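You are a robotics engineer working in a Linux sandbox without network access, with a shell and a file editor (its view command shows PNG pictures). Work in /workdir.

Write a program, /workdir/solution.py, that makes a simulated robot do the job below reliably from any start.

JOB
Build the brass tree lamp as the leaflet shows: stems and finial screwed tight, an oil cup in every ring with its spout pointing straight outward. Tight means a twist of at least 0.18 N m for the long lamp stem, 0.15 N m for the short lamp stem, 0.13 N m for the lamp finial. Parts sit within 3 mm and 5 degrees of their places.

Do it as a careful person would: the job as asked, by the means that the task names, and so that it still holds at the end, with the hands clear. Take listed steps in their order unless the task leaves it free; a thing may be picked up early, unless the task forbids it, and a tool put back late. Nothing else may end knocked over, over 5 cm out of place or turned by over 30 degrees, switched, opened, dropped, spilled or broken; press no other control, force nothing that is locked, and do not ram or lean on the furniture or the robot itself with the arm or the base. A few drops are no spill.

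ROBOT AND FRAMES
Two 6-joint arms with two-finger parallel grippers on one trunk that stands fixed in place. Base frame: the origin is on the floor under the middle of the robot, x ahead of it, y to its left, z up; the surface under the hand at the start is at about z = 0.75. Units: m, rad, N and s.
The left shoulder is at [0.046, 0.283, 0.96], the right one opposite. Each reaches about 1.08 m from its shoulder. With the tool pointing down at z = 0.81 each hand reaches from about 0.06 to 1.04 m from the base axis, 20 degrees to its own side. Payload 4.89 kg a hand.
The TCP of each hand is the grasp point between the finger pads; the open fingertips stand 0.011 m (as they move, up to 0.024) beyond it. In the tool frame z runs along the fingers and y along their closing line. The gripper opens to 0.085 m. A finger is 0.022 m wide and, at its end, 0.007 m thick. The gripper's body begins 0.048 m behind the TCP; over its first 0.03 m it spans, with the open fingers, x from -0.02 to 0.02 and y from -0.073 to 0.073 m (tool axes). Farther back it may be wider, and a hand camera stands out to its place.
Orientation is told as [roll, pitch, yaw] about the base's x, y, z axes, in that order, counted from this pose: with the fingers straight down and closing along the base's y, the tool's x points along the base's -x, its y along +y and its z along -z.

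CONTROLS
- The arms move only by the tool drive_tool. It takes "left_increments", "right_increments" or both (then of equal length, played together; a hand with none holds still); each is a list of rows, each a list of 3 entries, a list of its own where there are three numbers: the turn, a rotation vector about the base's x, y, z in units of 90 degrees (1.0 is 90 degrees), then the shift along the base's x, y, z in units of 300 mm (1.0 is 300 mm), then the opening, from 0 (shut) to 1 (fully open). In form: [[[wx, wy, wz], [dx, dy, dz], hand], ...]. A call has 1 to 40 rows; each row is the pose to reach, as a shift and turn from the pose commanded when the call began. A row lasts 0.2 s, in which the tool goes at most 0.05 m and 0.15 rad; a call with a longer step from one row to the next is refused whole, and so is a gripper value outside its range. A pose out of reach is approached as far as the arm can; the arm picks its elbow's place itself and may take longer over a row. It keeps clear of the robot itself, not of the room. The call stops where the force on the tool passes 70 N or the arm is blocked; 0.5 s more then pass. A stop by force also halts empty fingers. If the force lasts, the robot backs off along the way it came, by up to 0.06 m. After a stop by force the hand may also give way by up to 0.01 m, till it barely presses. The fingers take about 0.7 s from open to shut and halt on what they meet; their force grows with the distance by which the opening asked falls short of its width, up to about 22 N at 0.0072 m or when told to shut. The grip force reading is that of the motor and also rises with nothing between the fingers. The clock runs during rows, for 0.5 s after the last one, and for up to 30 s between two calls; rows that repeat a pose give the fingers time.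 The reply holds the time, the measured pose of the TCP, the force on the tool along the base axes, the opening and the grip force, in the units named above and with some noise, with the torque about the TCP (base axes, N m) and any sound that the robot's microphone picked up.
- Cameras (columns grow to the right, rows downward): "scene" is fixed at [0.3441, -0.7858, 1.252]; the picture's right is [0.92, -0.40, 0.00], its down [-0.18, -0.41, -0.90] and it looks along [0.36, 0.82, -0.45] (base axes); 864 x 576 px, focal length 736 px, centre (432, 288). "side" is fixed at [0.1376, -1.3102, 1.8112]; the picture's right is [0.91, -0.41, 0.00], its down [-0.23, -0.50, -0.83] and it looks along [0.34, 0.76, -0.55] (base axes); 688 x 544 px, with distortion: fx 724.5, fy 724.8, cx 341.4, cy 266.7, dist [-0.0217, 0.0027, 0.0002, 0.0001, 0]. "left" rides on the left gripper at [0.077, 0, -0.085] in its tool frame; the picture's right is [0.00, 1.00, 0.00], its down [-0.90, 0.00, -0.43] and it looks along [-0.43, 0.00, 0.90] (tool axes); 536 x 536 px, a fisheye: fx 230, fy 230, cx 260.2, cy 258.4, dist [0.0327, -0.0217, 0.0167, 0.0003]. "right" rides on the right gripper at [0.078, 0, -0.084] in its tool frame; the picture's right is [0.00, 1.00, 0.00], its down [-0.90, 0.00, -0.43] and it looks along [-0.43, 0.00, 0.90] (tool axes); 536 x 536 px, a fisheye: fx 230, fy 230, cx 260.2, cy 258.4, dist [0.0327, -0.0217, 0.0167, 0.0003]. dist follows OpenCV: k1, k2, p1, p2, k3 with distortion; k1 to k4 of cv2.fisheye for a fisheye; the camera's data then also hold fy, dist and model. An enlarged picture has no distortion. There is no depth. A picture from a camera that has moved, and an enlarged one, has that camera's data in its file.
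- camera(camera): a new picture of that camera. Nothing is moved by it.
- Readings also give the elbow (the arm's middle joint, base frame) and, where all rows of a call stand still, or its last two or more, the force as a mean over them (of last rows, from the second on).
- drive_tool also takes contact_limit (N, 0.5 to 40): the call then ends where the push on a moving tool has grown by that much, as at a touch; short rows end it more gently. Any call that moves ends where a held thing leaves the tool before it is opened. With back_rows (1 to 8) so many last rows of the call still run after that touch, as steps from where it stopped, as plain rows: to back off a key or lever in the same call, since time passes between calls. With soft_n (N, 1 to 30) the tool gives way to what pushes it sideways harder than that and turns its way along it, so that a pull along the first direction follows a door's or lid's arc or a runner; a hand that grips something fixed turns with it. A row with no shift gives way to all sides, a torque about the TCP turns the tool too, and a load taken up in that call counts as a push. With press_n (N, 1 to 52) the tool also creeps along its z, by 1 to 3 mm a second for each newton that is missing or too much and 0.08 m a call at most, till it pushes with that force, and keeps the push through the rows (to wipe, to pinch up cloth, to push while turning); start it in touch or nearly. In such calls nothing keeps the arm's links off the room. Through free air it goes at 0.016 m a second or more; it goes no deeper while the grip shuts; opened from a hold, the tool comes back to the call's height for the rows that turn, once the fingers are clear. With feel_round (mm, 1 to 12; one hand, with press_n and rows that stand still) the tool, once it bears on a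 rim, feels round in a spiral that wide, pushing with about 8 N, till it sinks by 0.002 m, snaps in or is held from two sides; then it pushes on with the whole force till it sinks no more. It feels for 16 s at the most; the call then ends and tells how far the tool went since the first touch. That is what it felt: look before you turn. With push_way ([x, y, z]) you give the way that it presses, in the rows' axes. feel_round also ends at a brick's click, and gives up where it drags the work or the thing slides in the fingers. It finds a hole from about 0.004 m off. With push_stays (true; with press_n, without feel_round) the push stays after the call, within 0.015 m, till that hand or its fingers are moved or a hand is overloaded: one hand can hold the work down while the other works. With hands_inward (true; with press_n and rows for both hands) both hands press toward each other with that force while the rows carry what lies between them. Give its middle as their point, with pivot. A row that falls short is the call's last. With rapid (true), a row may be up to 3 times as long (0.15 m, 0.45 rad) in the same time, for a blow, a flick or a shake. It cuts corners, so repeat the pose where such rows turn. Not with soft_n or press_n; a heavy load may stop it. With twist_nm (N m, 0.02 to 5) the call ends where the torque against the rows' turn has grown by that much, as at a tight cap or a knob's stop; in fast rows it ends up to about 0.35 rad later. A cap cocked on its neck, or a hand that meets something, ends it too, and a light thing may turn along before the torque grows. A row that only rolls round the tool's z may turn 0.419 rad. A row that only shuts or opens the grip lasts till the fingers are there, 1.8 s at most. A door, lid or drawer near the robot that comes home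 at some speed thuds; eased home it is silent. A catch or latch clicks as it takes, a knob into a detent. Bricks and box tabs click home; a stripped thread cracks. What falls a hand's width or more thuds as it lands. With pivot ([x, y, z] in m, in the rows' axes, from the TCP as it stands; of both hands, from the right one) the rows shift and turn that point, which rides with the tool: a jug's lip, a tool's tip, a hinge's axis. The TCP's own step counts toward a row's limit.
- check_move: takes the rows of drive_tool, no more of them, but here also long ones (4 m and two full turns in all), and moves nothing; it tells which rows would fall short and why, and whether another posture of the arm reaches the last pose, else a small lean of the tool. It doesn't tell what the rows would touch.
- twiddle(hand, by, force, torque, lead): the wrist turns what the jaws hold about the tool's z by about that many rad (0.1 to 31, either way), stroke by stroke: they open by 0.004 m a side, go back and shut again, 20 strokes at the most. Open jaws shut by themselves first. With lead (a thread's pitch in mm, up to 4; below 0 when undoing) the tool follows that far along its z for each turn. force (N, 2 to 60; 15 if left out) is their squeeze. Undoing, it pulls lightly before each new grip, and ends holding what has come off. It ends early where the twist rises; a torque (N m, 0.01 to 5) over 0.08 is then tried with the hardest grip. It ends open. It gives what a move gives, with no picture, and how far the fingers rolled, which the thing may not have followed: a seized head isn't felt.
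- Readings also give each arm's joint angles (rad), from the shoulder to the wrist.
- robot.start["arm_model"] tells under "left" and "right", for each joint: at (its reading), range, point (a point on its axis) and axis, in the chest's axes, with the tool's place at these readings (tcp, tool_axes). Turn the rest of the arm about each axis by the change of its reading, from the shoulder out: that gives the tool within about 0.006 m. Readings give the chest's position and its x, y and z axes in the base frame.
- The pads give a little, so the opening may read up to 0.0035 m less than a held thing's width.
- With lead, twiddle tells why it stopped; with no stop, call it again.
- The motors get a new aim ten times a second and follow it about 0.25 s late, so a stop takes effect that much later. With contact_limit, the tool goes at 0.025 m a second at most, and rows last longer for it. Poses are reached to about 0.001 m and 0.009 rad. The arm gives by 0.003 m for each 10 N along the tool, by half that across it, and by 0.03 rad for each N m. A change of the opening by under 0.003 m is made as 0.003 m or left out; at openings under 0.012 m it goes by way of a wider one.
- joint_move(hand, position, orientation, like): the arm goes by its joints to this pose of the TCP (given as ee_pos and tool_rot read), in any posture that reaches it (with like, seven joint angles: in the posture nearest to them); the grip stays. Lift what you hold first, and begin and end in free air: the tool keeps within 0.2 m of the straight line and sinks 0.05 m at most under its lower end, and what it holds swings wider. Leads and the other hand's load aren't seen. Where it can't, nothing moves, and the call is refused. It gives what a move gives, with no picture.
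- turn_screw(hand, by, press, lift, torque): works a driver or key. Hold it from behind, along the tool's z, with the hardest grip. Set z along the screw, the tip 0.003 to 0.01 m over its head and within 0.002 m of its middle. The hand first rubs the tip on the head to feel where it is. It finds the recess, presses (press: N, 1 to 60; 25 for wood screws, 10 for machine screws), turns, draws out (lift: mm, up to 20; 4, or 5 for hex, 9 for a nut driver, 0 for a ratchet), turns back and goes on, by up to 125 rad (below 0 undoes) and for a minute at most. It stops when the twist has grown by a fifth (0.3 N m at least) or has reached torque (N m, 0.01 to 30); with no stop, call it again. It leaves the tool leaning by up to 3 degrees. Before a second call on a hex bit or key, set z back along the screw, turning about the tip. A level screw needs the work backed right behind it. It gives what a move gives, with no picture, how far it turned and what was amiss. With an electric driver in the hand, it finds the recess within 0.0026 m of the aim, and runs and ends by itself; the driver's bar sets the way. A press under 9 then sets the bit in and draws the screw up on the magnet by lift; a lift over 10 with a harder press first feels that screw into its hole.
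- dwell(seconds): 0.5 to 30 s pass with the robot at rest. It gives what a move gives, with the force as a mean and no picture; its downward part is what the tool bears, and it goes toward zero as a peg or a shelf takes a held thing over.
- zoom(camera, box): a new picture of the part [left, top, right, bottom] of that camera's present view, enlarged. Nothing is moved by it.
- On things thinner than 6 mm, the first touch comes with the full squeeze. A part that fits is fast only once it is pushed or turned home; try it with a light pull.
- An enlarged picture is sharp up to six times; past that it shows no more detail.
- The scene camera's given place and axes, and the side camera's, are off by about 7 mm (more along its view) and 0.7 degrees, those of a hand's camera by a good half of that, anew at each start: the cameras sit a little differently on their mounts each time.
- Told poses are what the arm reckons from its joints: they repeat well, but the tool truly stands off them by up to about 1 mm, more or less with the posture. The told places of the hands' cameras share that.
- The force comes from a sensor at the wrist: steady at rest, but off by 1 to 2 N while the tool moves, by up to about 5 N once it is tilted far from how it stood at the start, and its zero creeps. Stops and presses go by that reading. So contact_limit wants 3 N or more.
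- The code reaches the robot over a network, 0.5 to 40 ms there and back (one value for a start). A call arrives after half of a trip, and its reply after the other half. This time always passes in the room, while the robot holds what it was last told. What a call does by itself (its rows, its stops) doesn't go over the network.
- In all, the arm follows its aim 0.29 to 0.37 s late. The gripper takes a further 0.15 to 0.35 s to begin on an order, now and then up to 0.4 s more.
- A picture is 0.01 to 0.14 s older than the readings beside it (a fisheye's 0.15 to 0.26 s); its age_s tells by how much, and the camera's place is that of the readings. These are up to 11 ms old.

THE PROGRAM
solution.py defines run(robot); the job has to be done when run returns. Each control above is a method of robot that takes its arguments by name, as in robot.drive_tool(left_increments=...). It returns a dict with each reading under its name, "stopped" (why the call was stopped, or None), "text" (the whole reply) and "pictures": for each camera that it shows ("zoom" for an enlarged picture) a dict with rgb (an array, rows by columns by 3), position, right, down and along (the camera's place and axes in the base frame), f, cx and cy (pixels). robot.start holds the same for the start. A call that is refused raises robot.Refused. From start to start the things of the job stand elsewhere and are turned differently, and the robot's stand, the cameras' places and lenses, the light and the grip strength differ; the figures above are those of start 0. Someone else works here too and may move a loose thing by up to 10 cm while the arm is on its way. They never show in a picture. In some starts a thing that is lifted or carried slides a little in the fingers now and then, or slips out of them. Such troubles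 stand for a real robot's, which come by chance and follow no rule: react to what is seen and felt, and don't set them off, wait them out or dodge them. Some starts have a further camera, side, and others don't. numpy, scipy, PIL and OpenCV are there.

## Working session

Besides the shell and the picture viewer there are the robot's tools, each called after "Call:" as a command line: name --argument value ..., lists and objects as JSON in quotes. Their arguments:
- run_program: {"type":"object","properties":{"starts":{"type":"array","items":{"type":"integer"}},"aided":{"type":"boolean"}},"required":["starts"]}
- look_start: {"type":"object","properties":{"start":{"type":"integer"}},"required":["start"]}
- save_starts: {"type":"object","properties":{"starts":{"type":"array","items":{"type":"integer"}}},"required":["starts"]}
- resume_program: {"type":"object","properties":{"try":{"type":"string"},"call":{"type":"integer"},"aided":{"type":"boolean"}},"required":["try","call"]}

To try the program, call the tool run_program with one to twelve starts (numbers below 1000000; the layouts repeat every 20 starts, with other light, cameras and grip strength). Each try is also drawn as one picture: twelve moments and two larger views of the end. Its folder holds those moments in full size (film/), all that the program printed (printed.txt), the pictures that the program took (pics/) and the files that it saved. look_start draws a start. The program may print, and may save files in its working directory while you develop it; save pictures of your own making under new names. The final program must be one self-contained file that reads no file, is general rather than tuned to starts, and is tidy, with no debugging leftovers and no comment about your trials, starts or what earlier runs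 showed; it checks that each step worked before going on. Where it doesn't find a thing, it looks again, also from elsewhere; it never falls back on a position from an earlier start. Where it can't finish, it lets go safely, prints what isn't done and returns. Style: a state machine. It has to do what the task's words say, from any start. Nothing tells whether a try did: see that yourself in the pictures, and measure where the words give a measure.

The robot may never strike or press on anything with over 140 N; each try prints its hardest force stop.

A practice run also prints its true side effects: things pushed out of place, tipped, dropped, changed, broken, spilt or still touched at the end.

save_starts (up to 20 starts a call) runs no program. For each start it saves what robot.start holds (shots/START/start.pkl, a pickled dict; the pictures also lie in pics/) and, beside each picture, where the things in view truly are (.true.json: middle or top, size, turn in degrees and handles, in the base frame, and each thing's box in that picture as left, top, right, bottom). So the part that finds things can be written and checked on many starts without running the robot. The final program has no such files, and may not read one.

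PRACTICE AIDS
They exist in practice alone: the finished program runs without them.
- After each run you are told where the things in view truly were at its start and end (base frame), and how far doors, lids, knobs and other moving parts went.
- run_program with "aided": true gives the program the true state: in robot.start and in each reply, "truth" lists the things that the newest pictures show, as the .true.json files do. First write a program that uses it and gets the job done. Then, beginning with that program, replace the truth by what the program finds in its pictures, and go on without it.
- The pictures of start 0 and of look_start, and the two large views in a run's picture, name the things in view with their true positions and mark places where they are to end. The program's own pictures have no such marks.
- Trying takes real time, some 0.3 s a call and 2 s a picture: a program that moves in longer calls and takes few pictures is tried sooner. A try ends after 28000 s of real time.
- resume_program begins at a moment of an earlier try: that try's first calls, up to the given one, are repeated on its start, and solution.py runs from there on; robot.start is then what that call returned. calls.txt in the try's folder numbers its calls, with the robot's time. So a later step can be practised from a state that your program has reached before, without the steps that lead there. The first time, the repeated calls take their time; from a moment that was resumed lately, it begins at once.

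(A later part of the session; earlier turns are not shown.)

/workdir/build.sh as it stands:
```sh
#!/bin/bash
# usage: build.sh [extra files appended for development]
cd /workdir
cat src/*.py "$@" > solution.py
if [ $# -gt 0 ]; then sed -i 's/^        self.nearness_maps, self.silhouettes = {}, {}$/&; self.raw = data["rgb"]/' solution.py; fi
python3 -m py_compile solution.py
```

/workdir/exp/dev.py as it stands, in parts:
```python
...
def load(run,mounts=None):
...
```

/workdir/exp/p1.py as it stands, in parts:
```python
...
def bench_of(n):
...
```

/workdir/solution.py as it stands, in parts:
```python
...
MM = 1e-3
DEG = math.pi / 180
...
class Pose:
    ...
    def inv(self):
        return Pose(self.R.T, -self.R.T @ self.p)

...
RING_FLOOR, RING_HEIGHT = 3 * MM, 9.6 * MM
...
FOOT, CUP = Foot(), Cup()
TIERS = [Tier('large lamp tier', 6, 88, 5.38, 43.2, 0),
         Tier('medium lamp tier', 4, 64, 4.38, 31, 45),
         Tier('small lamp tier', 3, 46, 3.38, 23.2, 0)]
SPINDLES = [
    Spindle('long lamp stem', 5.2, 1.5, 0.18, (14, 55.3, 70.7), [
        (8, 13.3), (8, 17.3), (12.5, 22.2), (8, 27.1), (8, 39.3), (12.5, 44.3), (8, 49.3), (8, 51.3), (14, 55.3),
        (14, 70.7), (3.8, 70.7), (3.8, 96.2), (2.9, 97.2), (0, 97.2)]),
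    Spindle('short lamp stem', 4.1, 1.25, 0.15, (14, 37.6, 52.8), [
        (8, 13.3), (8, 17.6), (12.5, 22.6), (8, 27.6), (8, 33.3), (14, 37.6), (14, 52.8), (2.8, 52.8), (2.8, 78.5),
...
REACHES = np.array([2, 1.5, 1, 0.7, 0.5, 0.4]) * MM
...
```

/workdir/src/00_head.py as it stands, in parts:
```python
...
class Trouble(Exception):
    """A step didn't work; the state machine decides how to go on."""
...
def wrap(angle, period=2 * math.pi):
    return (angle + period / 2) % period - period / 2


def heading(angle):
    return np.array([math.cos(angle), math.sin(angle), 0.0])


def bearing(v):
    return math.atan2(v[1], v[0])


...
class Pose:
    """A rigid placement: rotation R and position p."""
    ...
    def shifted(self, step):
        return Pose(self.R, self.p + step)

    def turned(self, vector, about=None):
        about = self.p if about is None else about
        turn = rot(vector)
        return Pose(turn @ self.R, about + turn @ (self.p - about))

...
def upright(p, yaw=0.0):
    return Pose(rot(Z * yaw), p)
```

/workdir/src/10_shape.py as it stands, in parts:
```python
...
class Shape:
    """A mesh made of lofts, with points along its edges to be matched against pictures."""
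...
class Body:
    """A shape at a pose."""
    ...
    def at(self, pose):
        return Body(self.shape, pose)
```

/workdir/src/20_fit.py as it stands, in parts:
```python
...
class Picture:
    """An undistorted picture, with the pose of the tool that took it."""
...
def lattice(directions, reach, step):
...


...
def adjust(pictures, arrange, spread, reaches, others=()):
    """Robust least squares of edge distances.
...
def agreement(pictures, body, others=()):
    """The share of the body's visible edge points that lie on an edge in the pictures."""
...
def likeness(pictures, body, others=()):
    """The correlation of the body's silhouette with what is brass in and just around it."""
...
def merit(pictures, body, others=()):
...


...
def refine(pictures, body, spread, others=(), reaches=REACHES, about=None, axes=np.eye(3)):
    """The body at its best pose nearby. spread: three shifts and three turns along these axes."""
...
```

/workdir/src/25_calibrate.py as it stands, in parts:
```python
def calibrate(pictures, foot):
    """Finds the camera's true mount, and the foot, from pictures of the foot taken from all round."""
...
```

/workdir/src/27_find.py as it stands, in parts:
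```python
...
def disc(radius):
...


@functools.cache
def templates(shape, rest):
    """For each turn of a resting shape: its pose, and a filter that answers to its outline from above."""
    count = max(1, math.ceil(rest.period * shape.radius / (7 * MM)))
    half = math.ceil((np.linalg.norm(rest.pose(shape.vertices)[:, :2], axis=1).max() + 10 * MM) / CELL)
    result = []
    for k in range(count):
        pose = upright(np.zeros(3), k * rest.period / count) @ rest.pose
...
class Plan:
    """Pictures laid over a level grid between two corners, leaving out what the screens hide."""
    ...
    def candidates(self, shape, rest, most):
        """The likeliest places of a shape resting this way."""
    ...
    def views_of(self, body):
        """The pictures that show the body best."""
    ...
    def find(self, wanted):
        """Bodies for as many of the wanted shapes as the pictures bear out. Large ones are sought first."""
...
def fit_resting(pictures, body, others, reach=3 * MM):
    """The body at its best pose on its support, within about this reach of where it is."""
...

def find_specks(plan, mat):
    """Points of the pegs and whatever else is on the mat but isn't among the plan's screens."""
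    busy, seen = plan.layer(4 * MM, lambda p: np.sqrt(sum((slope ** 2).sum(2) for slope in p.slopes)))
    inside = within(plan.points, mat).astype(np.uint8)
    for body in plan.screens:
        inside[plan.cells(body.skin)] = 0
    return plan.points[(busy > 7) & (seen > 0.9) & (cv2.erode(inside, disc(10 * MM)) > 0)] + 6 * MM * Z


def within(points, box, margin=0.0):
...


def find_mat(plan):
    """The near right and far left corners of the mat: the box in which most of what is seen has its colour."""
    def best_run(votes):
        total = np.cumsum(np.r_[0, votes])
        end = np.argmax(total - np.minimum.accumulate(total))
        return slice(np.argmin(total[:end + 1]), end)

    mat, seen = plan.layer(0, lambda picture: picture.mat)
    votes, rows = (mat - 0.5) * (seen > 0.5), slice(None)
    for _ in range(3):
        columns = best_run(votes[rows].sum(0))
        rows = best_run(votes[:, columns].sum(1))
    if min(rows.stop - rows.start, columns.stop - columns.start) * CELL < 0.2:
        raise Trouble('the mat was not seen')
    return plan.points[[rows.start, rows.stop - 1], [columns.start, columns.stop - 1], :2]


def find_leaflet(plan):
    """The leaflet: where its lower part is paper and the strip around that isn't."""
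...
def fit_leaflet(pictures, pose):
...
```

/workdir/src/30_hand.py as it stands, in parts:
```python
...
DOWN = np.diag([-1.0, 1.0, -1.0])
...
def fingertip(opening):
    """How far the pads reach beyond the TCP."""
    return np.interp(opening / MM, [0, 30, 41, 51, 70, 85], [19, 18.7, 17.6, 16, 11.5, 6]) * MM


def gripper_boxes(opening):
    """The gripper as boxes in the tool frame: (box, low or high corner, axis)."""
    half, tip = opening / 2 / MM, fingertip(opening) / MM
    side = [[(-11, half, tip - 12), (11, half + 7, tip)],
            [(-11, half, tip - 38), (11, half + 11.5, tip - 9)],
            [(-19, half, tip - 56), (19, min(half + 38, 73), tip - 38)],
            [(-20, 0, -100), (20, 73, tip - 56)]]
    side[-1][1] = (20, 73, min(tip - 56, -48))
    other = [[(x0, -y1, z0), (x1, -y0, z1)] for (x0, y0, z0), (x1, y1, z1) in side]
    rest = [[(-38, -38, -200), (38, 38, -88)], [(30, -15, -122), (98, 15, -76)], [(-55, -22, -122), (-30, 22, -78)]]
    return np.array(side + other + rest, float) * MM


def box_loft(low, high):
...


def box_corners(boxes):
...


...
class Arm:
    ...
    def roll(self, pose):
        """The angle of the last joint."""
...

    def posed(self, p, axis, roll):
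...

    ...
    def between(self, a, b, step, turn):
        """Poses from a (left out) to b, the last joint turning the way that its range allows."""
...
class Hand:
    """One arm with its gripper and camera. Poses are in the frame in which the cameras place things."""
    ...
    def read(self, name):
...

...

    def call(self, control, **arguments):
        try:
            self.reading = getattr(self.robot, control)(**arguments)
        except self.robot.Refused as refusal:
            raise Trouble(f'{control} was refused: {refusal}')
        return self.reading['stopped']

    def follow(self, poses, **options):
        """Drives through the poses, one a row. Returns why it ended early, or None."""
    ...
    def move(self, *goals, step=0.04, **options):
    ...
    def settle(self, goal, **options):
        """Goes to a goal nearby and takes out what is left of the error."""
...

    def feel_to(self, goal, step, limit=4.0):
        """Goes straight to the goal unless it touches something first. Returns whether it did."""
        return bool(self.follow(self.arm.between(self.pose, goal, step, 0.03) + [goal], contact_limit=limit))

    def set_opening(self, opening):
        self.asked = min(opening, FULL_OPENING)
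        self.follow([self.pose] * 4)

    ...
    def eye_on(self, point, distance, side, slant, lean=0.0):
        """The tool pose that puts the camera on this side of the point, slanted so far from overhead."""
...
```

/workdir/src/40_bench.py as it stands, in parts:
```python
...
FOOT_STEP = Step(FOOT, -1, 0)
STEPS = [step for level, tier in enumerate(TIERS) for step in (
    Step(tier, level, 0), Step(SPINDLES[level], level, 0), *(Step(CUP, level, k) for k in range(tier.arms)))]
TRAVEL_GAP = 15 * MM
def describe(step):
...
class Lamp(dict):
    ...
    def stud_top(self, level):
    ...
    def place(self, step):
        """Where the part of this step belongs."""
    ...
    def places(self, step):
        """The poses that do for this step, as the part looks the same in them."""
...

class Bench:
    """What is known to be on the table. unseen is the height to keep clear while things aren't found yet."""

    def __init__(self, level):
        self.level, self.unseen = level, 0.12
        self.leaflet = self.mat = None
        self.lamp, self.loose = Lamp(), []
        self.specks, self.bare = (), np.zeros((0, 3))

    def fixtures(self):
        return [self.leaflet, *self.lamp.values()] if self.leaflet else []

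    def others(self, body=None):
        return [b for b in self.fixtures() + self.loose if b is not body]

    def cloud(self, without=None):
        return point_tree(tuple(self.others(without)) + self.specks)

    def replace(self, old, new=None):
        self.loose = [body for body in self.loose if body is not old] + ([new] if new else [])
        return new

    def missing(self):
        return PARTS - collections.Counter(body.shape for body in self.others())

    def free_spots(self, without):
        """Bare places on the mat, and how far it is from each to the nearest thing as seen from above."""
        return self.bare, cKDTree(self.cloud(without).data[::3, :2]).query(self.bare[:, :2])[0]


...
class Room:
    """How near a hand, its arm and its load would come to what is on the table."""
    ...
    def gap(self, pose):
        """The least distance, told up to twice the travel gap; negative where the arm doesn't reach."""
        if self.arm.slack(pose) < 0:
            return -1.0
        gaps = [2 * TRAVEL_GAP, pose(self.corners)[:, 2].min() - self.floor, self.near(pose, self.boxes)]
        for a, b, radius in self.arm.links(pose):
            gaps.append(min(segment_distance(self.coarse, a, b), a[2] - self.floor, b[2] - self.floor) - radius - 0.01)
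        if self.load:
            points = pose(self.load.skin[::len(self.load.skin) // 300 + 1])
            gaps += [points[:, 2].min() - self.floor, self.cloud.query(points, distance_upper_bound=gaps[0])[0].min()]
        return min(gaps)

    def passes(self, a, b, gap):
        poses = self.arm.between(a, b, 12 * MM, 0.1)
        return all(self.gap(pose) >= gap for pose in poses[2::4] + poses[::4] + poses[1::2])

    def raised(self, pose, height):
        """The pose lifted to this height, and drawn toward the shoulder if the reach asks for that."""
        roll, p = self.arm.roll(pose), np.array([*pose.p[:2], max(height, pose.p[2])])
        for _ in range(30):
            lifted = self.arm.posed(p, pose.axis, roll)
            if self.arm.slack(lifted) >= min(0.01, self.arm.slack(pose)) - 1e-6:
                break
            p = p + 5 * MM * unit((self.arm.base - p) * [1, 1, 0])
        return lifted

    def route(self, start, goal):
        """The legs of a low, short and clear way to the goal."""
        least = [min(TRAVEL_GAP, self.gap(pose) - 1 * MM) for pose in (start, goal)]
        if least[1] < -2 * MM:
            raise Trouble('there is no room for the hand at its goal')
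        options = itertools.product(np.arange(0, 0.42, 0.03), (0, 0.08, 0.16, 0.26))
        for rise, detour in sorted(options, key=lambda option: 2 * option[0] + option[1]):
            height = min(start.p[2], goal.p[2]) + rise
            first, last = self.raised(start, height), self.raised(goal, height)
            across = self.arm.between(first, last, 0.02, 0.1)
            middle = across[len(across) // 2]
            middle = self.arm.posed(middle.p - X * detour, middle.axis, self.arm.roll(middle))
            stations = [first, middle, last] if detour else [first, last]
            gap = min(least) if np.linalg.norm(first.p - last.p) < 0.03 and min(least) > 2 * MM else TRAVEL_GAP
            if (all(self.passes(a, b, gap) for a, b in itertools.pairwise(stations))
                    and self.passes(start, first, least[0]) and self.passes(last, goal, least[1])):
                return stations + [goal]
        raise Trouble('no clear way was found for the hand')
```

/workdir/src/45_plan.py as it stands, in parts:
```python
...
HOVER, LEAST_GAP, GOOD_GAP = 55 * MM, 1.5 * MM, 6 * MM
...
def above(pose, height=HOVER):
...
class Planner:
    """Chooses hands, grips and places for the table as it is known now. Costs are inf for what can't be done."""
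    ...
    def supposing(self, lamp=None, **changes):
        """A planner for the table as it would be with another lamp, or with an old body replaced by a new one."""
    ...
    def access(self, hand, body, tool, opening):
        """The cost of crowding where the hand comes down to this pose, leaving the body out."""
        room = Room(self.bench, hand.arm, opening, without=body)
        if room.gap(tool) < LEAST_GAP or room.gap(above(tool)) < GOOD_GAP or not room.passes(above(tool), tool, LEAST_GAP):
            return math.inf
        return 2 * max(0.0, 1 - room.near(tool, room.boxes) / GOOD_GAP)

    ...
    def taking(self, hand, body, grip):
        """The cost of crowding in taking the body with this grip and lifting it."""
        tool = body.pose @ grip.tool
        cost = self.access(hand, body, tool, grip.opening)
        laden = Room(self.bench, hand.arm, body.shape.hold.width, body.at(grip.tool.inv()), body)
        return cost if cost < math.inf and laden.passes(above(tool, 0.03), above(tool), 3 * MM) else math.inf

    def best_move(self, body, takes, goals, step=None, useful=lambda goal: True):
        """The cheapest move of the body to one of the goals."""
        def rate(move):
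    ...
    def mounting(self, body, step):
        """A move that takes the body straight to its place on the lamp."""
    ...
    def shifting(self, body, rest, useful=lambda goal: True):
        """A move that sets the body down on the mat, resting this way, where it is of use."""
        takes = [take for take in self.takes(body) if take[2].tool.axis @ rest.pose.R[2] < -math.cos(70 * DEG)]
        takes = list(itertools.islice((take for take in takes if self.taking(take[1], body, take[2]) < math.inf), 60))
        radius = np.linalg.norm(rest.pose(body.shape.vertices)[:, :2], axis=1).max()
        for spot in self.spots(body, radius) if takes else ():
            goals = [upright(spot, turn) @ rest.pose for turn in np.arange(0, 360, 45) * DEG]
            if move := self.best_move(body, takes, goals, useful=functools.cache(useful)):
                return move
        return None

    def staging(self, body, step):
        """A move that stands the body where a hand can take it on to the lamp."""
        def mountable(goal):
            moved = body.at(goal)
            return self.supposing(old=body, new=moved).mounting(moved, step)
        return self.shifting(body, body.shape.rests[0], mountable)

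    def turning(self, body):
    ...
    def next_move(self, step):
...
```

```bash
cd /workdir && python3 - <<'E'
s=open('src/40_bench.py').read()
s=s.replace('''        """The least distance, told up to twice the travel gap; negative where the arm doesn't reach."""
        if self.arm.slack(pose) < 0:
            return -1.0
''','''        """The least distance, told up to twice the travel gap."""
''')
old=s[s.index('    def passes'):s.index('    def raised')]
s=s.replace(old,'''    def passes(self, a, b, needed):
        """Whether the straight way is within reach, with the gap that needed(pose) asks for all along."""
        poses, slack = self.arm.between(a, b, 12 * MM, 0.1), min(0.0, self.arm.slack(a) - 1 * MM)
        return all(self.arm.slack(pose) >= slack and self.gap(pose) >= needed(pose)
                   for pose in poses[2::4] + poses[::4] + poses[1::2])

''')
old=s[s.index('    def route'):]
s=s.replace(old,'''    def route(self, start, goal):
        """The legs of a low, short and clear way to the goal. Only near its ends may it be as tight as they are."""
        ends = [(pose.p, min(self.gap(pose), TRAVEL_GAP) - 1.5 * MM) for pose in (start, goal)]
        if self.arm.slack(goal) < 0 or ends[1][1] < 0:
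            raise Trouble('there is no room for the hand at its goal')

        def needed(pose):
            return min(TRAVEL_GAP, *(gap + 0.1 * np.linalg.norm(pose.p - p) for p, gap in ends))

        detours = [np.zeros(3)] + [size * heading(turn * DEG) for size in (0.08, 0.16, 0.26) for turn in (180, 110, 250)]
        options = itertools.product(np.arange(0, 0.42, 0.03), detours)
        for rise, detour in sorted(options, key=lambda option: 2 * option[0] + np.linalg.norm(option[1])):
            height = min(start.p[2], goal.p[2]) + rise
            first, last = self.raised(start, height), self.raised(goal, height)
            across = self.arm.between(first, last, 0.02, 0.1)
            middle = across[len(across) // 2]
            middle = self.arm.posed(middle.p + detour, middle.axis, self.arm.roll(middle))
            stations = [start, first, *[middle] * bool(detour.any()), last, goal]
            if all(self.passes(a, b, needed) for a, b in reversed(list(itertools.pairwise(stations)))):
                return stations[1:]
        raise Trouble('no clear way was found for the hand')
''')
open('src/40_bench.py','w').write(s)
s=open('src/45_plan.py').read()
s=s.replace('''        if room.gap(tool) < LEAST_GAP or room.gap(above(tool)) < GOOD_GAP or not room.passes(above(tool), tool, LEAST_GAP):
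            return math.inf
''','''        if room.gap(tool) < LEAST_GAP or room.gap(above(tool)) < GOOD_GAP:
            return math.inf
        if not room.passes(above(tool), tool, lambda pose: LEAST_GAP):
            return math.inf
''')
s=s.replace('''        laden = Room(self.bench, hand.arm, body.shape.hold.width, body.at(grip.tool.inv()), body)
        return cost if cost < math.inf and laden.passes(above(tool, 0.03), above(tool), 3 * MM) else math.inf
''','''        laden = Room(self.bench, hand.arm, body.shape.hold.width, body.at(grip.tool.inv()), body)
        if cost < math.inf and laden.passes(above(tool, 0.03), above(tool), lambda pose: 3 * MM):
            return cost
        return math.inf
''')
s=s.replace('''        def mountable(goal):
            moved = body.at(goal)
            return self.supposing(old=body, new=moved).mounting(moved, step)
        return self.shifting(body, body.shape.rests[0], mountable)
''','''        @functools.cache
        def mountable(p, yaw):
            moved = body.at(upright(p, yaw))
            return self.supposing(old=body, new=moved).mounting(moved, step)

        return self.shifting(body, body.shape.rests[0], lambda goal: mountable(tuple(goal.p), goal.yaw * (body.shape is CUP)))
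''')
s=s.replace("useful=functools.cache(useful)","useful=useful")
open('src/45_plan.py','w').write(s)
E
(timeout 550 python3 exp/p1.py 4 > /tmp/a.txt &  timeout 550 python3 exp/p1.py 10 13 > /tmp/b.txt; wait); cat /tmp/a.txt /tmp/b.txt | cut -c1-170 | grep -E "==|no clear|room|FAIL|[0-9][0-9]\.[0-9]s| [5-9]\.[0-9]s"
```

```text
== start 4
short lamp stem   lay   r from [ 0.916 -0.103] to [0.628 0.094] lean 38/38 roll -2.0/-1.1 op 42 5.8s route 3 0.2s
small lamp tier   stand l from [0.881 0.295] to [0.726 0.176] lean 0/0 roll 0.1/-0.0 op 44 19.3s route 3 0.0s
== start 10
lamp finial       stand r from [ 0.901 -0.251] to [ 0.726 -0.186] lean 0/0 roll 0.1/0.0 op 40 16.8s route 3 0.0s
== start 13
large lamp tier   mount l from [0.65  0.355] to [0.72  0.035] lean 0/0 roll 0.1/0.0 op 44 7.0s route 3 0.2s
medium lamp tier  mount l from [0.81  0.215] to [0.72  0.035] lean 0/0 roll 0.0/-0.1 op 44 0.2s route no clear way was found for the hand 5.4s
```

```bash
cd /workdir && cat > exp/p2.py <<'E'
__name__='x'
exec(open('/workdir/exp/p1.py').read())
b,hands=bench_of(13)
b.loose=[x for x in b.loose if x.shape in (TIERS[1],TIERS[2])]
for s in STEPS[:8]: b.lamp[s]=Body(s.shape,b.lamp.place(s))
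m=Planner(b,hands).next_move(STEPS[8]);a,c=m.body.pose@m.grip.tool,m.goal@m.grip.tool;b.replace(m.body)
room=Room(b,m.hand.arm,.03,m.body.at(m.grip.tool.inv()))
for h in np.arange(.055,.3,.02):
    p=room.raised(above(a),a.p[2]+h);q=room.raised(above(c,.04),a.p[2]+h);print(p.p,round(room.gap(p),4),q.p,round(room.gap(q),4))
E
python3 exp/p2.py
```

```text
[0.81  0.215 0.839] 0.0227 [0.72  0.035 0.985] 0.014
[0.81  0.215 0.859] 0.0166 [0.72  0.035 0.985] 0.014
[0.81  0.215 0.879] 0.007 [0.72  0.035 0.985] 0.014
[0.81  0.215 0.899] 0.0146 [0.72  0.035 0.985] 0.014
[0.81  0.215 0.919] 0.03 [0.72  0.035 0.985] 0.014
[0.81  0.215 0.939] 0.03 [0.72  0.035 0.985] 0.014
[0.81  0.215 0.959] 0.03 [0.72  0.035 0.985] 0.014
[0.81  0.215 0.979] 0.03 [0.72  0.035 0.985] 0.014
[0.81  0.215 0.999] 0.03 [0.72  0.035 0.999] 0.0271
[0.81  0.215 1.019] 0.03 [0.72  0.035 1.019] 0.03
[0.81  0.215 1.039] 0.03 [0.72  0.035 1.039] 0.03
[0.81  0.215 1.059] 0.03 [0.72  0.035 1.059] 0.03
[0.81  0.215 1.079] 0.03 [0.72  0.035 1.079] 0.03
```

```bash
cd /workdir && python3 - <<'E'
s=open('src/40_bench.py').read()
old=s[s.index('        detours = [np.zeros(3)]'):s.index("        raise Trouble('no clear way")]
s=s.replace(old,'''        detours = [(0, 0.0, 0), *itertools.product(range(3), (0.04, 0.1, 0.2), range(0, 360, 60))]
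        options = itertools.product(np.arange(0, 0.42, 0.03), detours)
        for rise, (which, size, way) in sorted(options, key=lambda option: option[0] + option[1][1]):
            height = min(start.p[2], goal.p[2]) + rise
            stations = [self.raised(start, height), self.raised(goal, height)]
            if which == 2:
                across = self.arm.between(*stations, 0.02, 0.1)
                stations.insert(1, across[len(across) // 2])
            k = (0, -1, 1)[which]
            stations[k] = self.arm.posed(stations[k].p + size * heading(way * DEG), stations[k].axis, self.arm.roll(stations[k]))
            if all(self.passes(a, b, needed) for a, b in itertools.pairwise([start, *stations, goal])):
                return stations + [goal]
''')
open('src/40_bench.py','w').write(s)
E
(timeout 550 python3 exp/p1.py 4 8 1 > /tmp/a.txt &  timeout 550 python3 exp/p1.py 10 13 18 > /tmp/b.txt; wait); cat /tmp/a.txt /tmp/b.txt | cut -c1-170 | grep -E "==|no clear|room|FAIL|[0-9][0-9]\.[0-9]s| [3-9]\.[0-9]s$"
```

```text
== start 4
small lamp tier   stand l from [0.881 0.295] to [0.726 0.176] lean 0/0 roll 0.1/-0.0 op 44 22.2s route 3 0.0s
== start 8
== start 1
== start 10
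lamp finial       stand r from [ 0.901 -0.251] to [ 0.726 -0.186] lean 0/0 roll 0.1/0.0 op 40 19.7s route 3 0.0s
== start 13
== start 18
```

```bash
cd /workdir && python3 - <<'E'
s=open('src/27_find.py').read()
s=s.replace("votes, rows = (mat - 0.5) * (seen > 0.5), slice(None)","votes, rows = np.where(seen > 0.5, mat - 0.5, -0.01), slice(None)")
s=s.replace('''def find_specks(plan, mat):
    """Points of the pegs and whatever else is on the mat but isn't among the plan's screens."""''','''def find_specks(plan, mat):
    """The pegs and whatever else is on the mat but isn't among the plan's screens."""''')
s=s.replace("    return plan.points[(busy > 7) & (seen > 0.9) & (cv2.erode(inside, disc(10 * MM)) > 0)] + 6 * MM * Z","    return Specks(plan.points[(busy > 7) & (seen > 0.9) & (cv2.erode(inside, disc(10 * MM)) > 0)] + 6 * MM * Z)")
s=s.replace('''def find_specks''','''class Specks:
    def __init__(self, skin):
        self.skin = skin


def find_specks''')
s+='''

def fit_held(picture, held, others):
    """A part in the fingers at its best pose. It may have slid along the pads or swung between them."""
    tool, pinch = picture.tool, held.pose(Z * held.shape.hold.height)
    spread = [3 * MM, 0.3 * MM, 3 * MM, 1.5 * DEG, 6 * DEG, 3 * DEG]
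    poses = [held.pose.turned(tool.R[:, 1] * turn, pinch) for turn in np.arange(-24, 25, 4) * DEG]
    slid = search([picture], held, poses, lattice([tool.R[:, 0], tool.axis], 9 * MM, 1 * MM), 0.8 * MM, others)
    fits = [refine([picture], body, spread, others, REACHES[1:], pinch, tool.R) for body in (held, slid)]
    return fits[agreement([picture], fits[1], others) > agreement([picture], fits[0], others) + 0.02]
'''
open('src/27_find.py','w').write(s)

s=open('src/30_hand.py').read()
old=s[s.index('    def feel_to'):s.index('    def set_opening')]
s=s.replace(old,'''    def feel_to(self, *legs, limit=4.0):
        """Goes along the legs, each a goal and a row's length, unless it touches something. Returns whether it did."""
        poses = [self.pose]
        for goal, step in legs:
            poses += self.arm.between(poses[-1], goal, step, 0.03)
        return bool(self.follow(poses[1:] + poses[-1:], contact_limit=limit))

''')
open('src/30_hand.py','w').write(s.rstrip('\n')+'\n')

s=open('src/40_bench.py').read()
s=s.replace('''    def __init__(self, level):
        self.level, self.unseen = level, 0.12
''','''    def __init__(self, level):
        self.level, self.unseen = level, 0.0
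''')
s=s.replace('''

class Bench:''','''
    def fitted(self, pictures, others):
        """The lamp at its best pose nearby. Its cups are left out of the fit, as they may have shifted."""
        frame = [step for step in self if step.shape is not CUP]

        def arrange(x):
            lamp = self.moved(x[:3], x[3])
            return [lamp[step] for step in frame], None

        cups = [body for step, body in self.items() if step.shape is CUP]
        x = adjust(pictures, arrange, [3 * MM, 3 * MM, 1 * MM, 2 * DEG], REACHES, others + cups)
        return self.moved(x[:3], x[3])


class Bench:''',1)
open('src/40_bench.py','w').write(s)
E
cat > src/50_look.py <<'E'


# ---------------------------------------------------------------- moving about and looking

TABLE_HEIGHT = 0.75
CALIBRATION_VIEWS = [(0.34, 0, 0.05, 0), (0.25, -1.9, 0.35, 0), (0.27, -0.9, 0.95, 0.5), (0.23, 0, 0.6, 0),
                     (0.27, 0.9, 0.95, 0.5), (0.25, 1.9, 0.35, 0), (0.22, 2.7, 0.15, 0)]


class Station:
    """The two hands at the table: takes them from place to place and keeps the bench up to date."""

    def __init__(self, robot):
        self.hands = [Hand(robot, 'left'), Hand(robot, 'right')]
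        self.bench = Bench(TABLE_HEIGHT)

    def room(self, hand):
        return Room(self.bench, hand.arm, hand.opening if hand.load else max(hand.opening, hand.asked), hand.load)

    def park(self, hand):
        rest = Pose(DOWN, (0.45, hand.arm.base[1] * 1.07, 1.08))
        if np.linalg.norm(hand.pose.p - rest.p) > 0.02:
            hand.move(*self.room(hand).route(hand.pose, rest))

    def travel(self, hand, goal):
        for other in self.hands:
            if other is not hand:
                self.park(other)
        hand.move(*self.room(hand).route(hand.pose, goal))

    def nearest_hand(self, point):
        return min(self.hands, key=lambda hand: np.linalg.norm(point - hand.arm.base))

    def look(self, hand, point, radius, poses):
        """A list with a picture of the point from the first of these poses that the hand can take, if any."""
        room = self.room(hand)
        for pose in poses:
            if hand.arm.slack(pose) > 8 * MM and room.gap(pose) > 8 * MM:
                self.travel(hand, pose)
                return [hand.picture(point, radius)]
        return []

    def look_around(self, hand, point, radius, views):
        """Pictures of the point, each from a distance, a side counted from the robot's, a slant and a lean."""
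        home = bearing(hand.arm.base - point)
        return [picture for distance, side, slant, lean in views
                for picture in self.look(hand, point, radius, [hand.eye_on(point, distance, home + side, slant, lean)])]

    def look_down(self, hand, point, distance, radius, side=0.0):
        """A list with a picture of the point from as nearly overhead as the hand can get."""
        home, outward = bearing(hand.arm.base - point), math.copysign(2.2, hand.arm.base[1])
        poses = (hand.eye_on(point, distance, home + turn, 0).shifted(back * heading(home))
                 for back in np.arange(0, 0.3, 0.02) for turn in (side, outward))
        return self.look(hand, point, radius, poses)

    def lookouts(self, hand):
        """Points that cover the hand's half of the mat."""
        (near, right), (_, left) = self.bench.mat
        across = np.linspace((left + right) / 2, left if hand.side == 'left' else right, 12)[[2, 7, 11]]
        return [np.array([near + x, y, self.bench.level]) for x, row in ((0.11, across), (0.36, across[::-1])) for y in row]

    def plan_of(self, pictures, screens):
        return Plan(pictures, self.bench.mat[0] - (0.2, 0.04), self.bench.mat[1] + 0.04, self.bench.level, screens)

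    def take_stock(self, pictures):
        """Forgets the loose parts that the pictures show to be gone, and looks in them for what is missing."""
        bench = self.bench
        plan = self.plan_of(pictures, bench.fixtures())
        for body in list(bench.loose):
            if (views := plan.views_of(body)) and likeness(views, body, bench.others(body)) < 0.4:
                bench.replace(body)
        bench.loose += self.plan_of(pictures, bench.others()).find(bench.missing())

    def note_bare_places(self, pictures):
        """Notes the pegs, and where things can be put down. A standing spindle may hide a peg."""
        bench = self.bench
        plan = self.plan_of(pictures, bench.others())
        bench.specks = (find_specks(plan, bench.mat),)
        spots = plan.points[::5, ::5][within(plan.points[::5, ::5], bench.mat, 0.04)]
        for body in bench.loose:
            if body.shape in SPINDLES:
                spots = spots[np.linalg.norm((spots - body.middle)[:, :2], axis=1) > 0.04]
        bench.bare = spots

    def check_lamp(self, pictures, others=()):
        """Fits the lamp to the pictures."""
        bench = self.bench
        bench.lamp = bench.lamp.fitted(pictures, [*others, *bench.loose])
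E
cat > src/60_job.py <<'E'


# ---------------------------------------------------------------- the job

class Job(Station):
    """The state machine. Each state does one thing, checks it, and returns the next state."""
    MOST_TROUBLES = 25

    def __init__(self, robot):
        super().__init__(robot)
        self.move, self.last_seen, self.troubles = None, None, 0

    def run(self, state):
        while state:
            try:
                state = state()
            except Trouble as trouble:
                print(f'{state.__name__}: {trouble}')
                self.troubles += 1
                state = self.recover if self.troubles < self.MOST_TROUBLES else None

    def look_round(self):
        """Finds the leaflet, the mat and the foot in wide views from high up."""
        bench, pictures = self.bench, []
        bench.unseen = 0.28
        for hand in self.hands:
            self.travel(hand, Pose(DOWN, (0.74, math.copysign(0.12, hand.arm.base[1]), 1.12)).turned(-0.3 * Y))
            pictures.append(hand.picture(np.array([0.76, 0, bench.level]), 0.3))
        corners = (0.4, -0.65), (1.15, 0.65)
        bench.leaflet = find_leaflet(Plan(pictures, *corners, bench.level))
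        plan = Plan(pictures, *corners, bench.level, [bench.leaflet])
        bench.mat = find_mat(plan)
        for foot in plan.candidates(FOOT, FOOT.rests[0], 1):
            bench.lamp[FOOT_STEP], bench.unseen = foot, 0.115
            return self.survey
        raise Trouble('the lamp foot was not seen')

    def survey(self):
        """Calibrates each hand's camera on the foot and finds the parts."""
        bench, pictures = self.bench, []
        for hand in self.hands[::-1]:
            known = bench.lamp.foot
            hand.mount, foot = calibrate(self.look_around(hand, known.pose(Z * 0.04), 0.09, CALIBRATION_VIEWS), known)
            if pictures and np.linalg.norm(known.pose.p - foot.pose.p) < 4 * MM:
                hand.offset = hand.offset + known.pose.p - foot.pose.p
            else:
                bench.lamp[FOOT_STEP], bench.level = foot, foot.pose.p[2]
            for point in self.lookouts(hand):
                pictures += self.look_down(hand, point, 0.39, 0.21)
        bench.leaflet = fit_leaflet(pictures, upright((*bench.leaflet.pose.p[:2], bench.level), bench.leaflet.pose.yaw))
        bench.mat = find_mat(self.plan_of(pictures, bench.fixtures()))
        self.take_stock(pictures)
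        self.note_bare_places(pictures)
        bench.unseen = 0.0
        return self.choose

    def choose(self):
        """Plans the next move."""
        if self.bench.missing():
            return self.search
        for step in STEPS:
            if step not in self.bench.lamp:
                self.move = Planner(self.bench, self.hands).next_move(step)
                return self.approach
        return self.finish

    def search(self):
        """Looks for missing parts, first where one was last seen."""
        bench, pictures = self.bench, []
        points = [point for hand in self.hands for point in self.lookouts(hand)]
        if self.last_seen is not None:
            points.sort(key=lambda point: np.linalg.norm(point - self.last_seen))
            points.insert(0, np.array([*self.last_seen[:2], bench.level]))
        for point in points:
            pictures += self.look_down(self.nearest_hand(point), point, 0.33, 0.2)
            self.take_stock(pictures[-3:])
            if not bench.missing():
                return self.choose
        raise Trouble('not found: ' + ', '.join(shape.name for shape in bench.missing()))

    def approach(self):
        """Goes over the part and looks at it closely."""
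        hand, body, grip = self.move[:3]
        hand.asked = grip.opening
        self.travel(hand, above(body.pose @ grip.tool))
        pictures, others = [hand.picture(body.middle, body.shape.radius + 15 * MM)], self.bench.others(body)
        seen, self.last_seen = fit_resting(pictures, body, others, 8 * MM), body.middle
        if merit(pictures, seen, others) < 0.5:
            self.bench.replace(body)
            return self.search
        self.move = self.move._replace(body=self.bench.replace(body, seen))
        return self.grasp if np.linalg.norm(seen.middle - body.middle) < 4 * MM else self.choose

    def grasp(self):
        """Goes down, closes on the part and lifts it."""
        hand, body, grip = self.move[:3]
        tool, hold = body.pose @ grip.tool, body.shape.hold
        if hand.feel_to((above(tool, HOVER - 5 * MM), 2 * MM), (above(tool, 10 * MM), 5 * MM), (tool, 2.5 * MM)):
            raise Trouble(f'the fingers touched something on their way to the {body.shape.name}')
        hand.set_opening(0)
        if abs(hand.opening + 1.5 * MM - hold.width) > 3.5 * MM:
            raise Trouble(f'the fingers did not close on the {body.shape.name}')
        inside = hand.pose.inv() @ body.pose
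        hand.load = body.at(inside.shifted(-Y * inside(Z * hold.height)[1]))
        self.bench.replace(body)
        hand.move(above(hand.pose), step=0.02)
        return self.carry

    def goal(self):
        """Where the held part is to go."""
        hand, _, _, goal, step = self.move
        if step is None:
            return goal
        if step.shape in SPINDLES:
            return upright(self.bench.lamp.place(step).p, goal.yaw)
        return min(self.bench.lamp.places(step), key=lambda place: abs(wrap(place.yaw - goal.yaw)))

    def tool_at(self, height):
        """The tool's pose that has the held part so high above its goal."""
        return above(self.goal() @ self.move.hand.load.pose.inv(), height)

    def carry(self):
        """Takes the part over its goal."""
        self.travel(self.move.hand, self.tool_at(45 * MM))
        return self.aim

    def aim(self):
        """Sees how the part sits in the fingers and where the lamp stands."""
        hand, step = self.move.hand, self.move.step
        if not hand.gripping:
            raise Trouble('the part has left the fingers')
        held = hand.held
        picture = hand.picture((held.middle + self.goal().p) / 2, max(held.shape.radius + 0.03, 0.07))
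        held = fit_held(picture, held, self.bench.others())
        if agreement([picture], held, self.bench.others()) < 0.3:
            raise Trouble(f'the {held.shape.name} was not seen in the fingers')
        hand.load = held.at(picture.tool.inv() @ held.pose)
        if step:
            self.check_lamp([picture], [held])
        return self.lower

    def lower(self):
        """Lowers the part till it rests at its goal, or on the start of the thread."""
        hand, step = self.move.hand, self.move.step
        entry = RING_HEIGHT - RING_FLOOR if step and step.shape is CUP else 0.0
        if step and step.shape is not CUP:
            entry = (self.bench.lamp.stud_top(step.level) - self.goal().p)[2]
        hand.settle(self.tool_at(entry + 6 * MM))
        hand.feel_to((self.tool_at(-1 * MM), 1.2 * MM))
        short = (hand.held.pose.p - self.goal().p)[2]
        print('lowered', entry / MM, short / MM)
        if step and step.shape in SPINDLES:
            return self.screw
        if short > 2.5 * MM:
            raise Trouble(f'the {hand.load.shape.name} did not go down')
        return self.release

    def screw(self):
        """Screws the spindle down tight."""
        hand, step = self.move.hand, self.move.step
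        for _ in range(5):
            stopped = hand.call('twiddle', hand=hand.side, by=31, force=15, torque=step.shape.twist * 1.2, lead=step.shape.pitch)
            if stopped:
                break
        return self.release

    def release(self):
        """Lets go and lifts the hand clear."""
        hand, body, grip, _, step = self.move
        placed = body.at(self.goal())
        hand.set_opening(grip.opening)
        hand.load = None
        if step:
            self.bench.lamp[step] = placed
        else:
            self.bench.replace(None, placed)
        hand.move(above(hand.pose), step=0.02)
        return self.check if step else self.choose

    def check(self):
        """Sees that the part sits as it should."""
        hand, step = self.move.hand, self.move.step
        placed = self.bench.lamp[step]
        hand.picture(placed.middle, max(placed.shape.radius + 0.02, 0.06))
        return self.choose

    def recover(self):
        return None

    def finish(self):
        for hand in self.hands:
            self.park(hand)
        return None


def run(robot):
    job = Job(robot)
    job.run(job.look_round)
E
sed -i 's/    def call(self, control, \*\*arguments):/    def call(self, control, \/, **arguments):/' src/30_hand.py
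cat > exp/devrun.py <<'E'


# ---- development wrapper
import pickle, os, io, time, json, traceback
_G = globals()
_NAMED = {id(v): k for k, v in list(_G.items()) if isinstance(v, (type, Shape)) and not k.startswith('_') and getattr(v, '__module__', None) == __name__}
_SH = {s.name: s for s in PARTS}
class _P(pickle.Pickler):
    def persistent_id(s, o):
        if isinstance(o, _Spy): return ('robot', 0)
        if isinstance(o, Shape) and getattr(o, 'name', None) in _SH: return ('shape', o.name)
        if id(o) in _NAMED and _G[_NAMED[id(o)]] is o: return ('g', _NAMED[id(o)])
    def reducer_override(s, o):
        if isinstance(o, Body): return Body, (o.shape, o.pose)
        if isinstance(o, Hand):
            d = dict(o.__dict__); d['reading'] = {k: v for k, v in o.reading.items() if k not in ('pictures', 'truth', 'text')}
            d['lens'] = dict(o.lens, rgb=np.zeros((o.lens['rgb'].shape[0], 1, 3), np.uint8))
            return object.__new__, (Hand,), d
        if isinstance(o, Picture):
            return _picture, (dict(rgb=o.raw, f=o.f, cx=o.centre[0] + .5, cy=o.centre[1] + .5), o.tool, o.tool.inv() @ o.camera, o.white_, o.opening_)
        if o is _picture: return NotImplemented
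        return NotImplemented
def _picture(data, tool, mount, white, opening):
    P = Picture(data, tool, mount, white, [Body(Shape([box_loft(*b) for b in gripper_boxes(opening)[:8]], spacing=1.0), tool)])
    P.white_, P.opening_ = white, opening
    return P
_NAMED[id(_picture)] = '_picture'
class _U(pickle.Unpickler):
    robot = None
    def persistent_load(s, p):
        return s.robot if p[0] == 'robot' else _SH[p[1]] if p[0] == 'shape' else _G[p[1]]
def _dump(o, f):
    with open(f, 'wb') as h: _P(h).dump(o)
def _load(f, robot=None):
    u = _U(open(f, 'rb')); u.robot = robot
    return u.load()
class _Spy:
    def __init__(s, robot):
        s.robot, s.start, s.Refused, s.n, s.t, s.last = robot, robot.start, robot.Refused, 0, 0, robot.start
    def __getattr__(s, name):
        def call(**kw):
            s.n += 1
            r = s.last = getattr(s.robot, name)(**kw)
            s.t = r.get('t', s.t)
            if name == 'drive_tool':
                side = 'left' if 'left_increments' in kw else 'right'
                opts = {k: v for k, v in kw.items() if 'increments' not in k}
                if r['stopped'] or opts or _VERBOSE:
                    print(f'    #{s.n} {side[0]} {len(kw[side + "_increments"])} rows {opts} -> {r["stopped"]} F{np.round(r[side + "_contact_force"], 1)} T{np.round(r[side + "_torque"], 2)} op {r[side + "_opening"] * 1e3:.1f}')
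            elif name != 'zoom':
                print(f'    #{s.n} {name} {kw} -> {r["stopped"]} |', ' '.join(l for l in r['text'].splitlines() if not l.startswith(('left_', 'right_', 'chest', 't:'))))
            return r
        return call
_VERBOSE = False
_pics = []
_old_picture = Hand.picture
def _new_picture(self, *a):
    P = _old_picture(self, *a); P.white_, P.opening_ = self.white, self.opening
    _pics.append(P)
    return P
Hand.picture = _new_picture
_STATES = [k for k, v in vars(Job).items() if callable(v) and k not in ('__init__', 'run', 'goal', 'tool_at') and v.__code__.co_argcount == 1]
def _wrap(name, fn):
    def state(self):
        spy = self.hands[0].robot
        _dump((self, name, spy.n), f'snap/{spy.n:04d}_{name}.pkl')
        m = self.move
        print(f'[{spy.n} t={spy.t:.0f} cpu={time.process_time():.0f}] {name}' + (f' {m.hand.side[0]} {m.body.shape.name} {m.body.middle.round(3)} -> {describe(m.step) if m.step else m.goal.p.round(3)}' if name == 'approach' else ''), flush=True)
        n = spy.n; _pics.clear()
        try: return fn(self)
        finally:
            if _pics: _dump(list(_pics), f'snap/{n:04d}_{name}.pics')
    state.__name__ = name
    return state
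for _k in _STATES: setattr(Job, _k, _wrap(_k, getattr(Job, _k)))
np.set_printoptions(precision=3, suppress=True, linewidth=200)
def run(robot):
    os.makedirs('snap', exist_ok=True)
    spy = _Spy(robot)
    if robot.start['t'] > 1:
        job, name, spy.n = _load(open('/workdir/exp/resume.txt').read().strip(), spy)
        for h in job.hands: h.reading = robot.start
    else:
        job, name = Job(spy), 'look_round'
    if os.path.exists('/workdir/exp/hook.py'): exec(open('/workdir/exp/hook.py').read(), dict(_G, job=job, spy=spy, _G=_G))
    job.run(getattr(job, name))
E
cat > exp/hook.py <<'E'
_G['STEPS'][3:]=[]
E
./build.sh exp/devrun.py
```

```text
(no output)
```

Call:
run_program --starts '[1]'

```text
start 1: the program ran to its end; ended at 183 s after 62 calls; force stops 0; side effects: gl tier0 is still touched; picture: runs/010_start1/film.png
truly, at the start (base frame, m): lamp foot middle [0.67, 0.05, 0.81], turned -90.0 degrees; oil cup middle [0.575, -0.109, 0.772], turned -90.0 degrees; oil cup middle [0.575, -0.184, 0.772], turned -90.0 degrees; oil cup middle [0.575, -0.259, 0.772], turned -90.0 degrees; large lamp tier middle [0.65, 0.355, 0.767], turned 0.0 degrees; oil cup middle [0.649, -0.109, 0.772], turned -90.0 degrees; oil cup middle [0.649, -0.184, 0.772], turned -90.0 degrees; medium lamp tier middle [0.81, 0.215, 0.767], turned -70.0 degrees; oil cup middle [0.575, -0.334, 0.772], turned -90.0 degrees; oil cup middle [0.649, -0.259, 0.772], turned -90.0 degrees; oil cup middle [0.649, -0.334, 0.772], turned -90.0 degrees; oil cup middle [0.723, -0.109, 0.772], turned -90.0 degrees; small lamp tier middle [0.841, 0.398, 0.767], turned -75.0 degrees; oil cup middle [0.723, -0.184, 0.772], turned -90.0 degrees; oil cup middle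 [0.723, -0.259, 0.772], turned -90.0 degrees; oil cup middle [0.723, -0.334, 0.772], turned -90.0 degrees
truly, at the end (base frame, m): lamp foot middle [0.67, 0.05, 0.81], turned -90.0 degrees; oil cup middle [0.575, -0.109, 0.772], turned -90.0 degrees; oil cup middle [0.575, -0.184, 0.772], turned -90.0 degrees; oil cup middle [0.575, -0.259, 0.772], turned -90.0 degrees; large lamp tier middle [0.65, 0.355, 0.767], turned 0.0 degrees; oil cup middle [0.649, -0.109, 0.772], turned -90.0 degrees; oil cup middle [0.649, -0.184, 0.772], turned -90.0 degrees; medium lamp tier middle [0.81, 0.215, 0.767], turned -70.0 degrees; oil cup middle [0.575, -0.334, 0.772], turned -90.0 degrees; oil cup middle [0.649, -0.259, 0.772], turned -90.0 degrees; oil cup middle [0.649, -0.334, 0.772], turned -90.0 degrees; oil cup middle [0.723, -0.109, 0.772], turned -90.0 degrees; small lamp tier middle [0.841, 0.398, 0.767], turned -75.0 degrees; oil cup middle [0.723, -0.184, 0.772], turned -90.0 degrees; oil cup middle [0.723, -0.259, 0.772], turned -90.0 degrees; oil cup middle [0.723, -0.334, 0.772], turned -90.0 degrees
[0 t=0 cpu=1] look_round
[6 t=16 cpu=4] survey
[59 t=148 cpu=40] choose
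[59 t=148 cpu=41] approach l large lamp tier [0.649 0.354 0.767] -> large lamp tier
[61 t=178 cpu=42] grasp
    #62 l 18 rows {'contact_limit': 4.0} -> stopped in row 18 (left hand): the force on the tool changed by as much as was asked; the commanded pose now lies on the row's line, as far along as the tool got F[0.1 0.7 0.7] T[-0.06  0.    0.  ] op 44.0
grasp: the fingers touched something on their way to the large lamp tier
[62 t=183 cpu=42] recover
```

```bash
cd /workdir && ls runs/010_start1 runs/010_start1/snap; tail -4 runs/010_start1/calls.txt | cut -c1-300
echo /workdir/runs/010_start1/snap/0061_grasp.pkl > exp/resume.txt
cat > exp/hook.py <<'E'
h=job.hands[0];lv=job.bench.level
spot=np.array([0.58,0.19,lv])
h.move(above(h.pose,.03))
for pitch,op in [(0,85),(0,55),(0,44),(0,30),(0,0),(45,42),(45,28),(-45,28),(20,28)]:
    h.asked=op*MM
    t=Pose(DOWN,spot).turned(Y*pitch*DEG)
    low=t(box_corners(gripper_boxes(op*MM)))[:,2].min()-lv
    t=t.shifted(-Z*low)
    h.move(above(t,.05));h.move(above(t,.012))
    hit=h.feel_to((above(t,-.004),.5*MM),limit=3)
    F=h.read('contact_force')
    print('pitch',pitch,'op',op,round(h.opening/MM,1),hit,'model low above mat %.2f'%((h.pose(box_corners(gripper_boxes(h.opening)))[:,2].min()-lv)/MM),'tcp %.2f'%((h.pose.p[2]-lv)/MM),F)
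    h.move(above(t,.05))
print(lv)
job.grasp=lambda:None
E
./build.sh exp/devrun.py
```

```text
runs/010_start1:
calls.txt
film
film.png
pics
printed.txt
snap
solution.py

runs/010_start1/snap:
0000_look_round.pics
0000_look_round.pkl
0006_survey.pics
0006_survey.pkl
0059_approach.pics
0059_approach.pkl
0059_choose.pkl
0061_grasp.pkl
0062_recover.pkl
59 147.7 s zoom
60 178.2 s drive_tool
61 178.2 s zoom
62 182.9 s drive_tool
```

Call:
resume_program --try "010_start1" --call 61

```text
start 1: the program ran to its end; ended at 282 s after 37 calls; force stops 0; side effects: none; picture: runs/011_start1/film.png
truly, at the start (base frame, m): lamp foot middle [0.67, 0.05, 0.81], turned -90.0 degrees; oil cup middle [0.575, -0.109, 0.772], turned -90.0 degrees; oil cup middle [0.575, -0.184, 0.772], turned -90.0 degrees; oil cup middle [0.575, -0.259, 0.772], turned -90.0 degrees; large lamp tier middle [0.65, 0.355, 0.767], turned 0.0 degrees; oil cup middle [0.649, -0.109, 0.772], turned -90.0 degrees; oil cup middle [0.649, -0.184, 0.772], turned -90.0 degrees; medium lamp tier middle [0.81, 0.215, 0.767], turned -70.0 degrees; oil cup middle [0.575, -0.334, 0.772], turned -90.0 degrees; oil cup middle [0.649, -0.259, 0.772], turned -90.0 degrees; oil cup middle [0.649, -0.334, 0.772], turned -90.0 degrees; oil cup middle [0.723, -0.109, 0.772], turned -90.0 degrees; small lamp tier middle [0.841, 0.398, 0.767], turned -75.0 degrees; oil cup middle [0.723, -0.184, 0.772], turned -90.0 degrees; oil cup middle [0.723, -0.259, 0.772], turned -90.0 degrees; oil cup middle [0.723, -0.334, 0.772], turned -90.0 degrees
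truly, at the end (base frame, m): lamp foot middle [0.67, 0.05, 0.81], turned -90.0 degrees; oil cup middle [0.575, -0.109, 0.772], turned -90.0 degrees; oil cup middle [0.575, -0.184, 0.772], turned -90.0 degrees; oil cup middle [0.575, -0.259, 0.772], turned -90.0 degrees; large lamp tier middle [0.65, 0.355, 0.767], turned 0.0 degrees; oil cup middle [0.649, -0.109, 0.772], turned -90.0 degrees; oil cup middle [0.649, -0.184, 0.772], turned -90.0 degrees; medium lamp tier middle [0.81, 0.215, 0.767], turned -70.0 degrees; oil cup middle [0.575, -0.334, 0.772], turned -90.0 degrees; oil cup middle [0.649, -0.259, 0.772], turned -90.0 degrees; oil cup middle [0.649, -0.334, 0.772], turned -90.0 degrees; oil cup middle [0.723, -0.109, 0.772], turned -90.0 degrees; small lamp tier middle [0.841, 0.398, 0.767], turned -75.0 degrees; oil cup middle [0.723, -0.184, 0.772], turned -90.0 degrees; oil cup middle [0.723, -0.259, 0.772], turned -90.0 degrees; oil cup middle [0.723, -0.334, 0.772], turned -90.0 degrees
 commanded pose now lies on the row's line, as far along as the tool got F[-0.1  0.2  0.8] T[-0.03 -0.02  0.  ] op 55.2
pitch 0 op 55 55.2 True model low above mat 4.87 tcp 19.88 [-0.1  0.2  0.8]
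    #73 l 33 rows {'contact_limit': 3} -> stopped in row 21 (left hand): the force on the tool changed by as much as was asked; the commanded pose now lies on the row's line, as far along as the tool got F[-0.3  0.1  1.1] T[-0.03 -0.07  0.01] op 44.4
pitch 0 op 44 44.4 True model low above mat 4.52 tcp 21.58 [-0.3  0.1  1.1]
    #77 l 32 rows {'contact_limit': 3} -> stopped in row 20 (left hand): the force on the tool changed by as much as was asked; the commanded pose now lies on the row's line, as far along as the tool got F[ 0.  -0.2  1.3] T[ 0.03 -0.03  0.  ] op 30.4
pitch 0 op 30 30.4 True model low above mat 4.72 tcp 23.38 [ 0.  -0.2  1.3]
    #81 l 33 rows {'contact_limit': 3} -> stopped in row 17 (left hand): the force on the tool changed by as much as was asked; the commanded pose now lies on the row's line, as far along as the tool got F[-0.1  0.2  1.3] T[-0.03  0.    0.  ] op 0.0
pitch 0 op 0 0.0 True model low above mat 4.78 tcp 23.78 [-0.1  0.2  1.3]
    #85 l 34 rows {'contact_limit': 3} -> stopped in row 21 (left hand): the force on the tool changed by as much as was asked; the commanded pose now lies on the row's line, as far along as the tool got F[-0.9 -0.5  1.2] T[ 0.03 -0.14  0.  ] op 42.0
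pitch 45 op 42 42.0 True model low above mat 3.16 tcp 23.38 [-0.9 -0.5  1.2]
    #89 l 34 rows {'contact_limit': 3} -> stopped in row 22 (left hand): the force on the tool changed by as much as was asked; the commanded pose now lies on the row's line, as far along as the tool got F[-0.9 -0.8  0.9] T[ 0.03 -0.09 -0.03] op 28.0
pitch 45 op 28 28.0 True model low above mat 3.22 tcp 24.28 [-0.9 -0.8  0.9]
    #93 l 33 rows {'contact_limit': 3} -> stopped in row 22 (left hand): the force on the tool changed by as much as was asked; the commanded pose now lies on the row's line, as far along as the tool got F[0.7 1.5 1.1] T[-0.13 -0.02 -0.18] op 28.0
pitch -45 op 28 28.0 True model low above mat 3.20 tcp 24.28 [0.7 1.5 1.1]
    #97 l 33 rows {'contact_limit': 3} -> stopped in row 20 (left hand): the force on the tool changed by as much as was asked; the commanded pose now lies on the row's line, as far along as the tool got F[-0.2 -0.1  1.3] T[-0.03 -0.08  0.03] op 28.0
pitch 20 op 28 28.0 True model low above mat 4.39 tcp 25.78 [-0.2 -0.1  1.3]
0.7590229336594362
```

```bash
cd /workdir && python3 - <<'E'
s=open('src/30_hand.py').read()
s=s.replace("[19, 18.7, 17.6, 16, 11.5, 6]","[24, 23.7, 22.4, 21, 16.5, 11]")
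old=s[s.index("    side = [[(-11, half, tip - 12)"):s.index("    other = [[")]
s=s.replace(old,'''    side = [[(-11, half, tip - 17), (11, half + 7, tip)],
            [(-11, half, tip - 43), (11, half + 11.5, tip - 14)],
            [(-19, half, tip - 61), (19, min(half + 38, 73), tip - 43)],
            [(-20, 0, -100), (20, 73, min(tip - 61, -48))]]
''')
open('src/30_hand.py','w').write(s)
s=open('exp/devrun.py').read()
s=s.replace("_VERBOSE = False\n","""_VERBOSE = False
_print = print
def print(*a, **k):
    with open('log.txt', 'a') as f: _print(*a, file=f)
""")
s=s.replace('''-> {r["stopped"]} F''','''-> {str(r["stopped"]).split("; the commanded")[0].replace("the force on the tool changed by as much as was asked", "touch")} F''')
s=s.replace("    job.run(getattr(job, name))","    job.run(getattr(job, name))\n    _dump((job, 'end', spy.n), 'snap/end.pkl')")
open('exp/devrun.py','w').write(s)
E
cat > exp/hook.py <<'E'
_G['STEPS'][3:]=[]
E
echo /workdir/runs/010_start1/snap/0059_choose.pkl > exp/resume.txt
./build.sh exp/devrun.py
```

```text
(no output)
```

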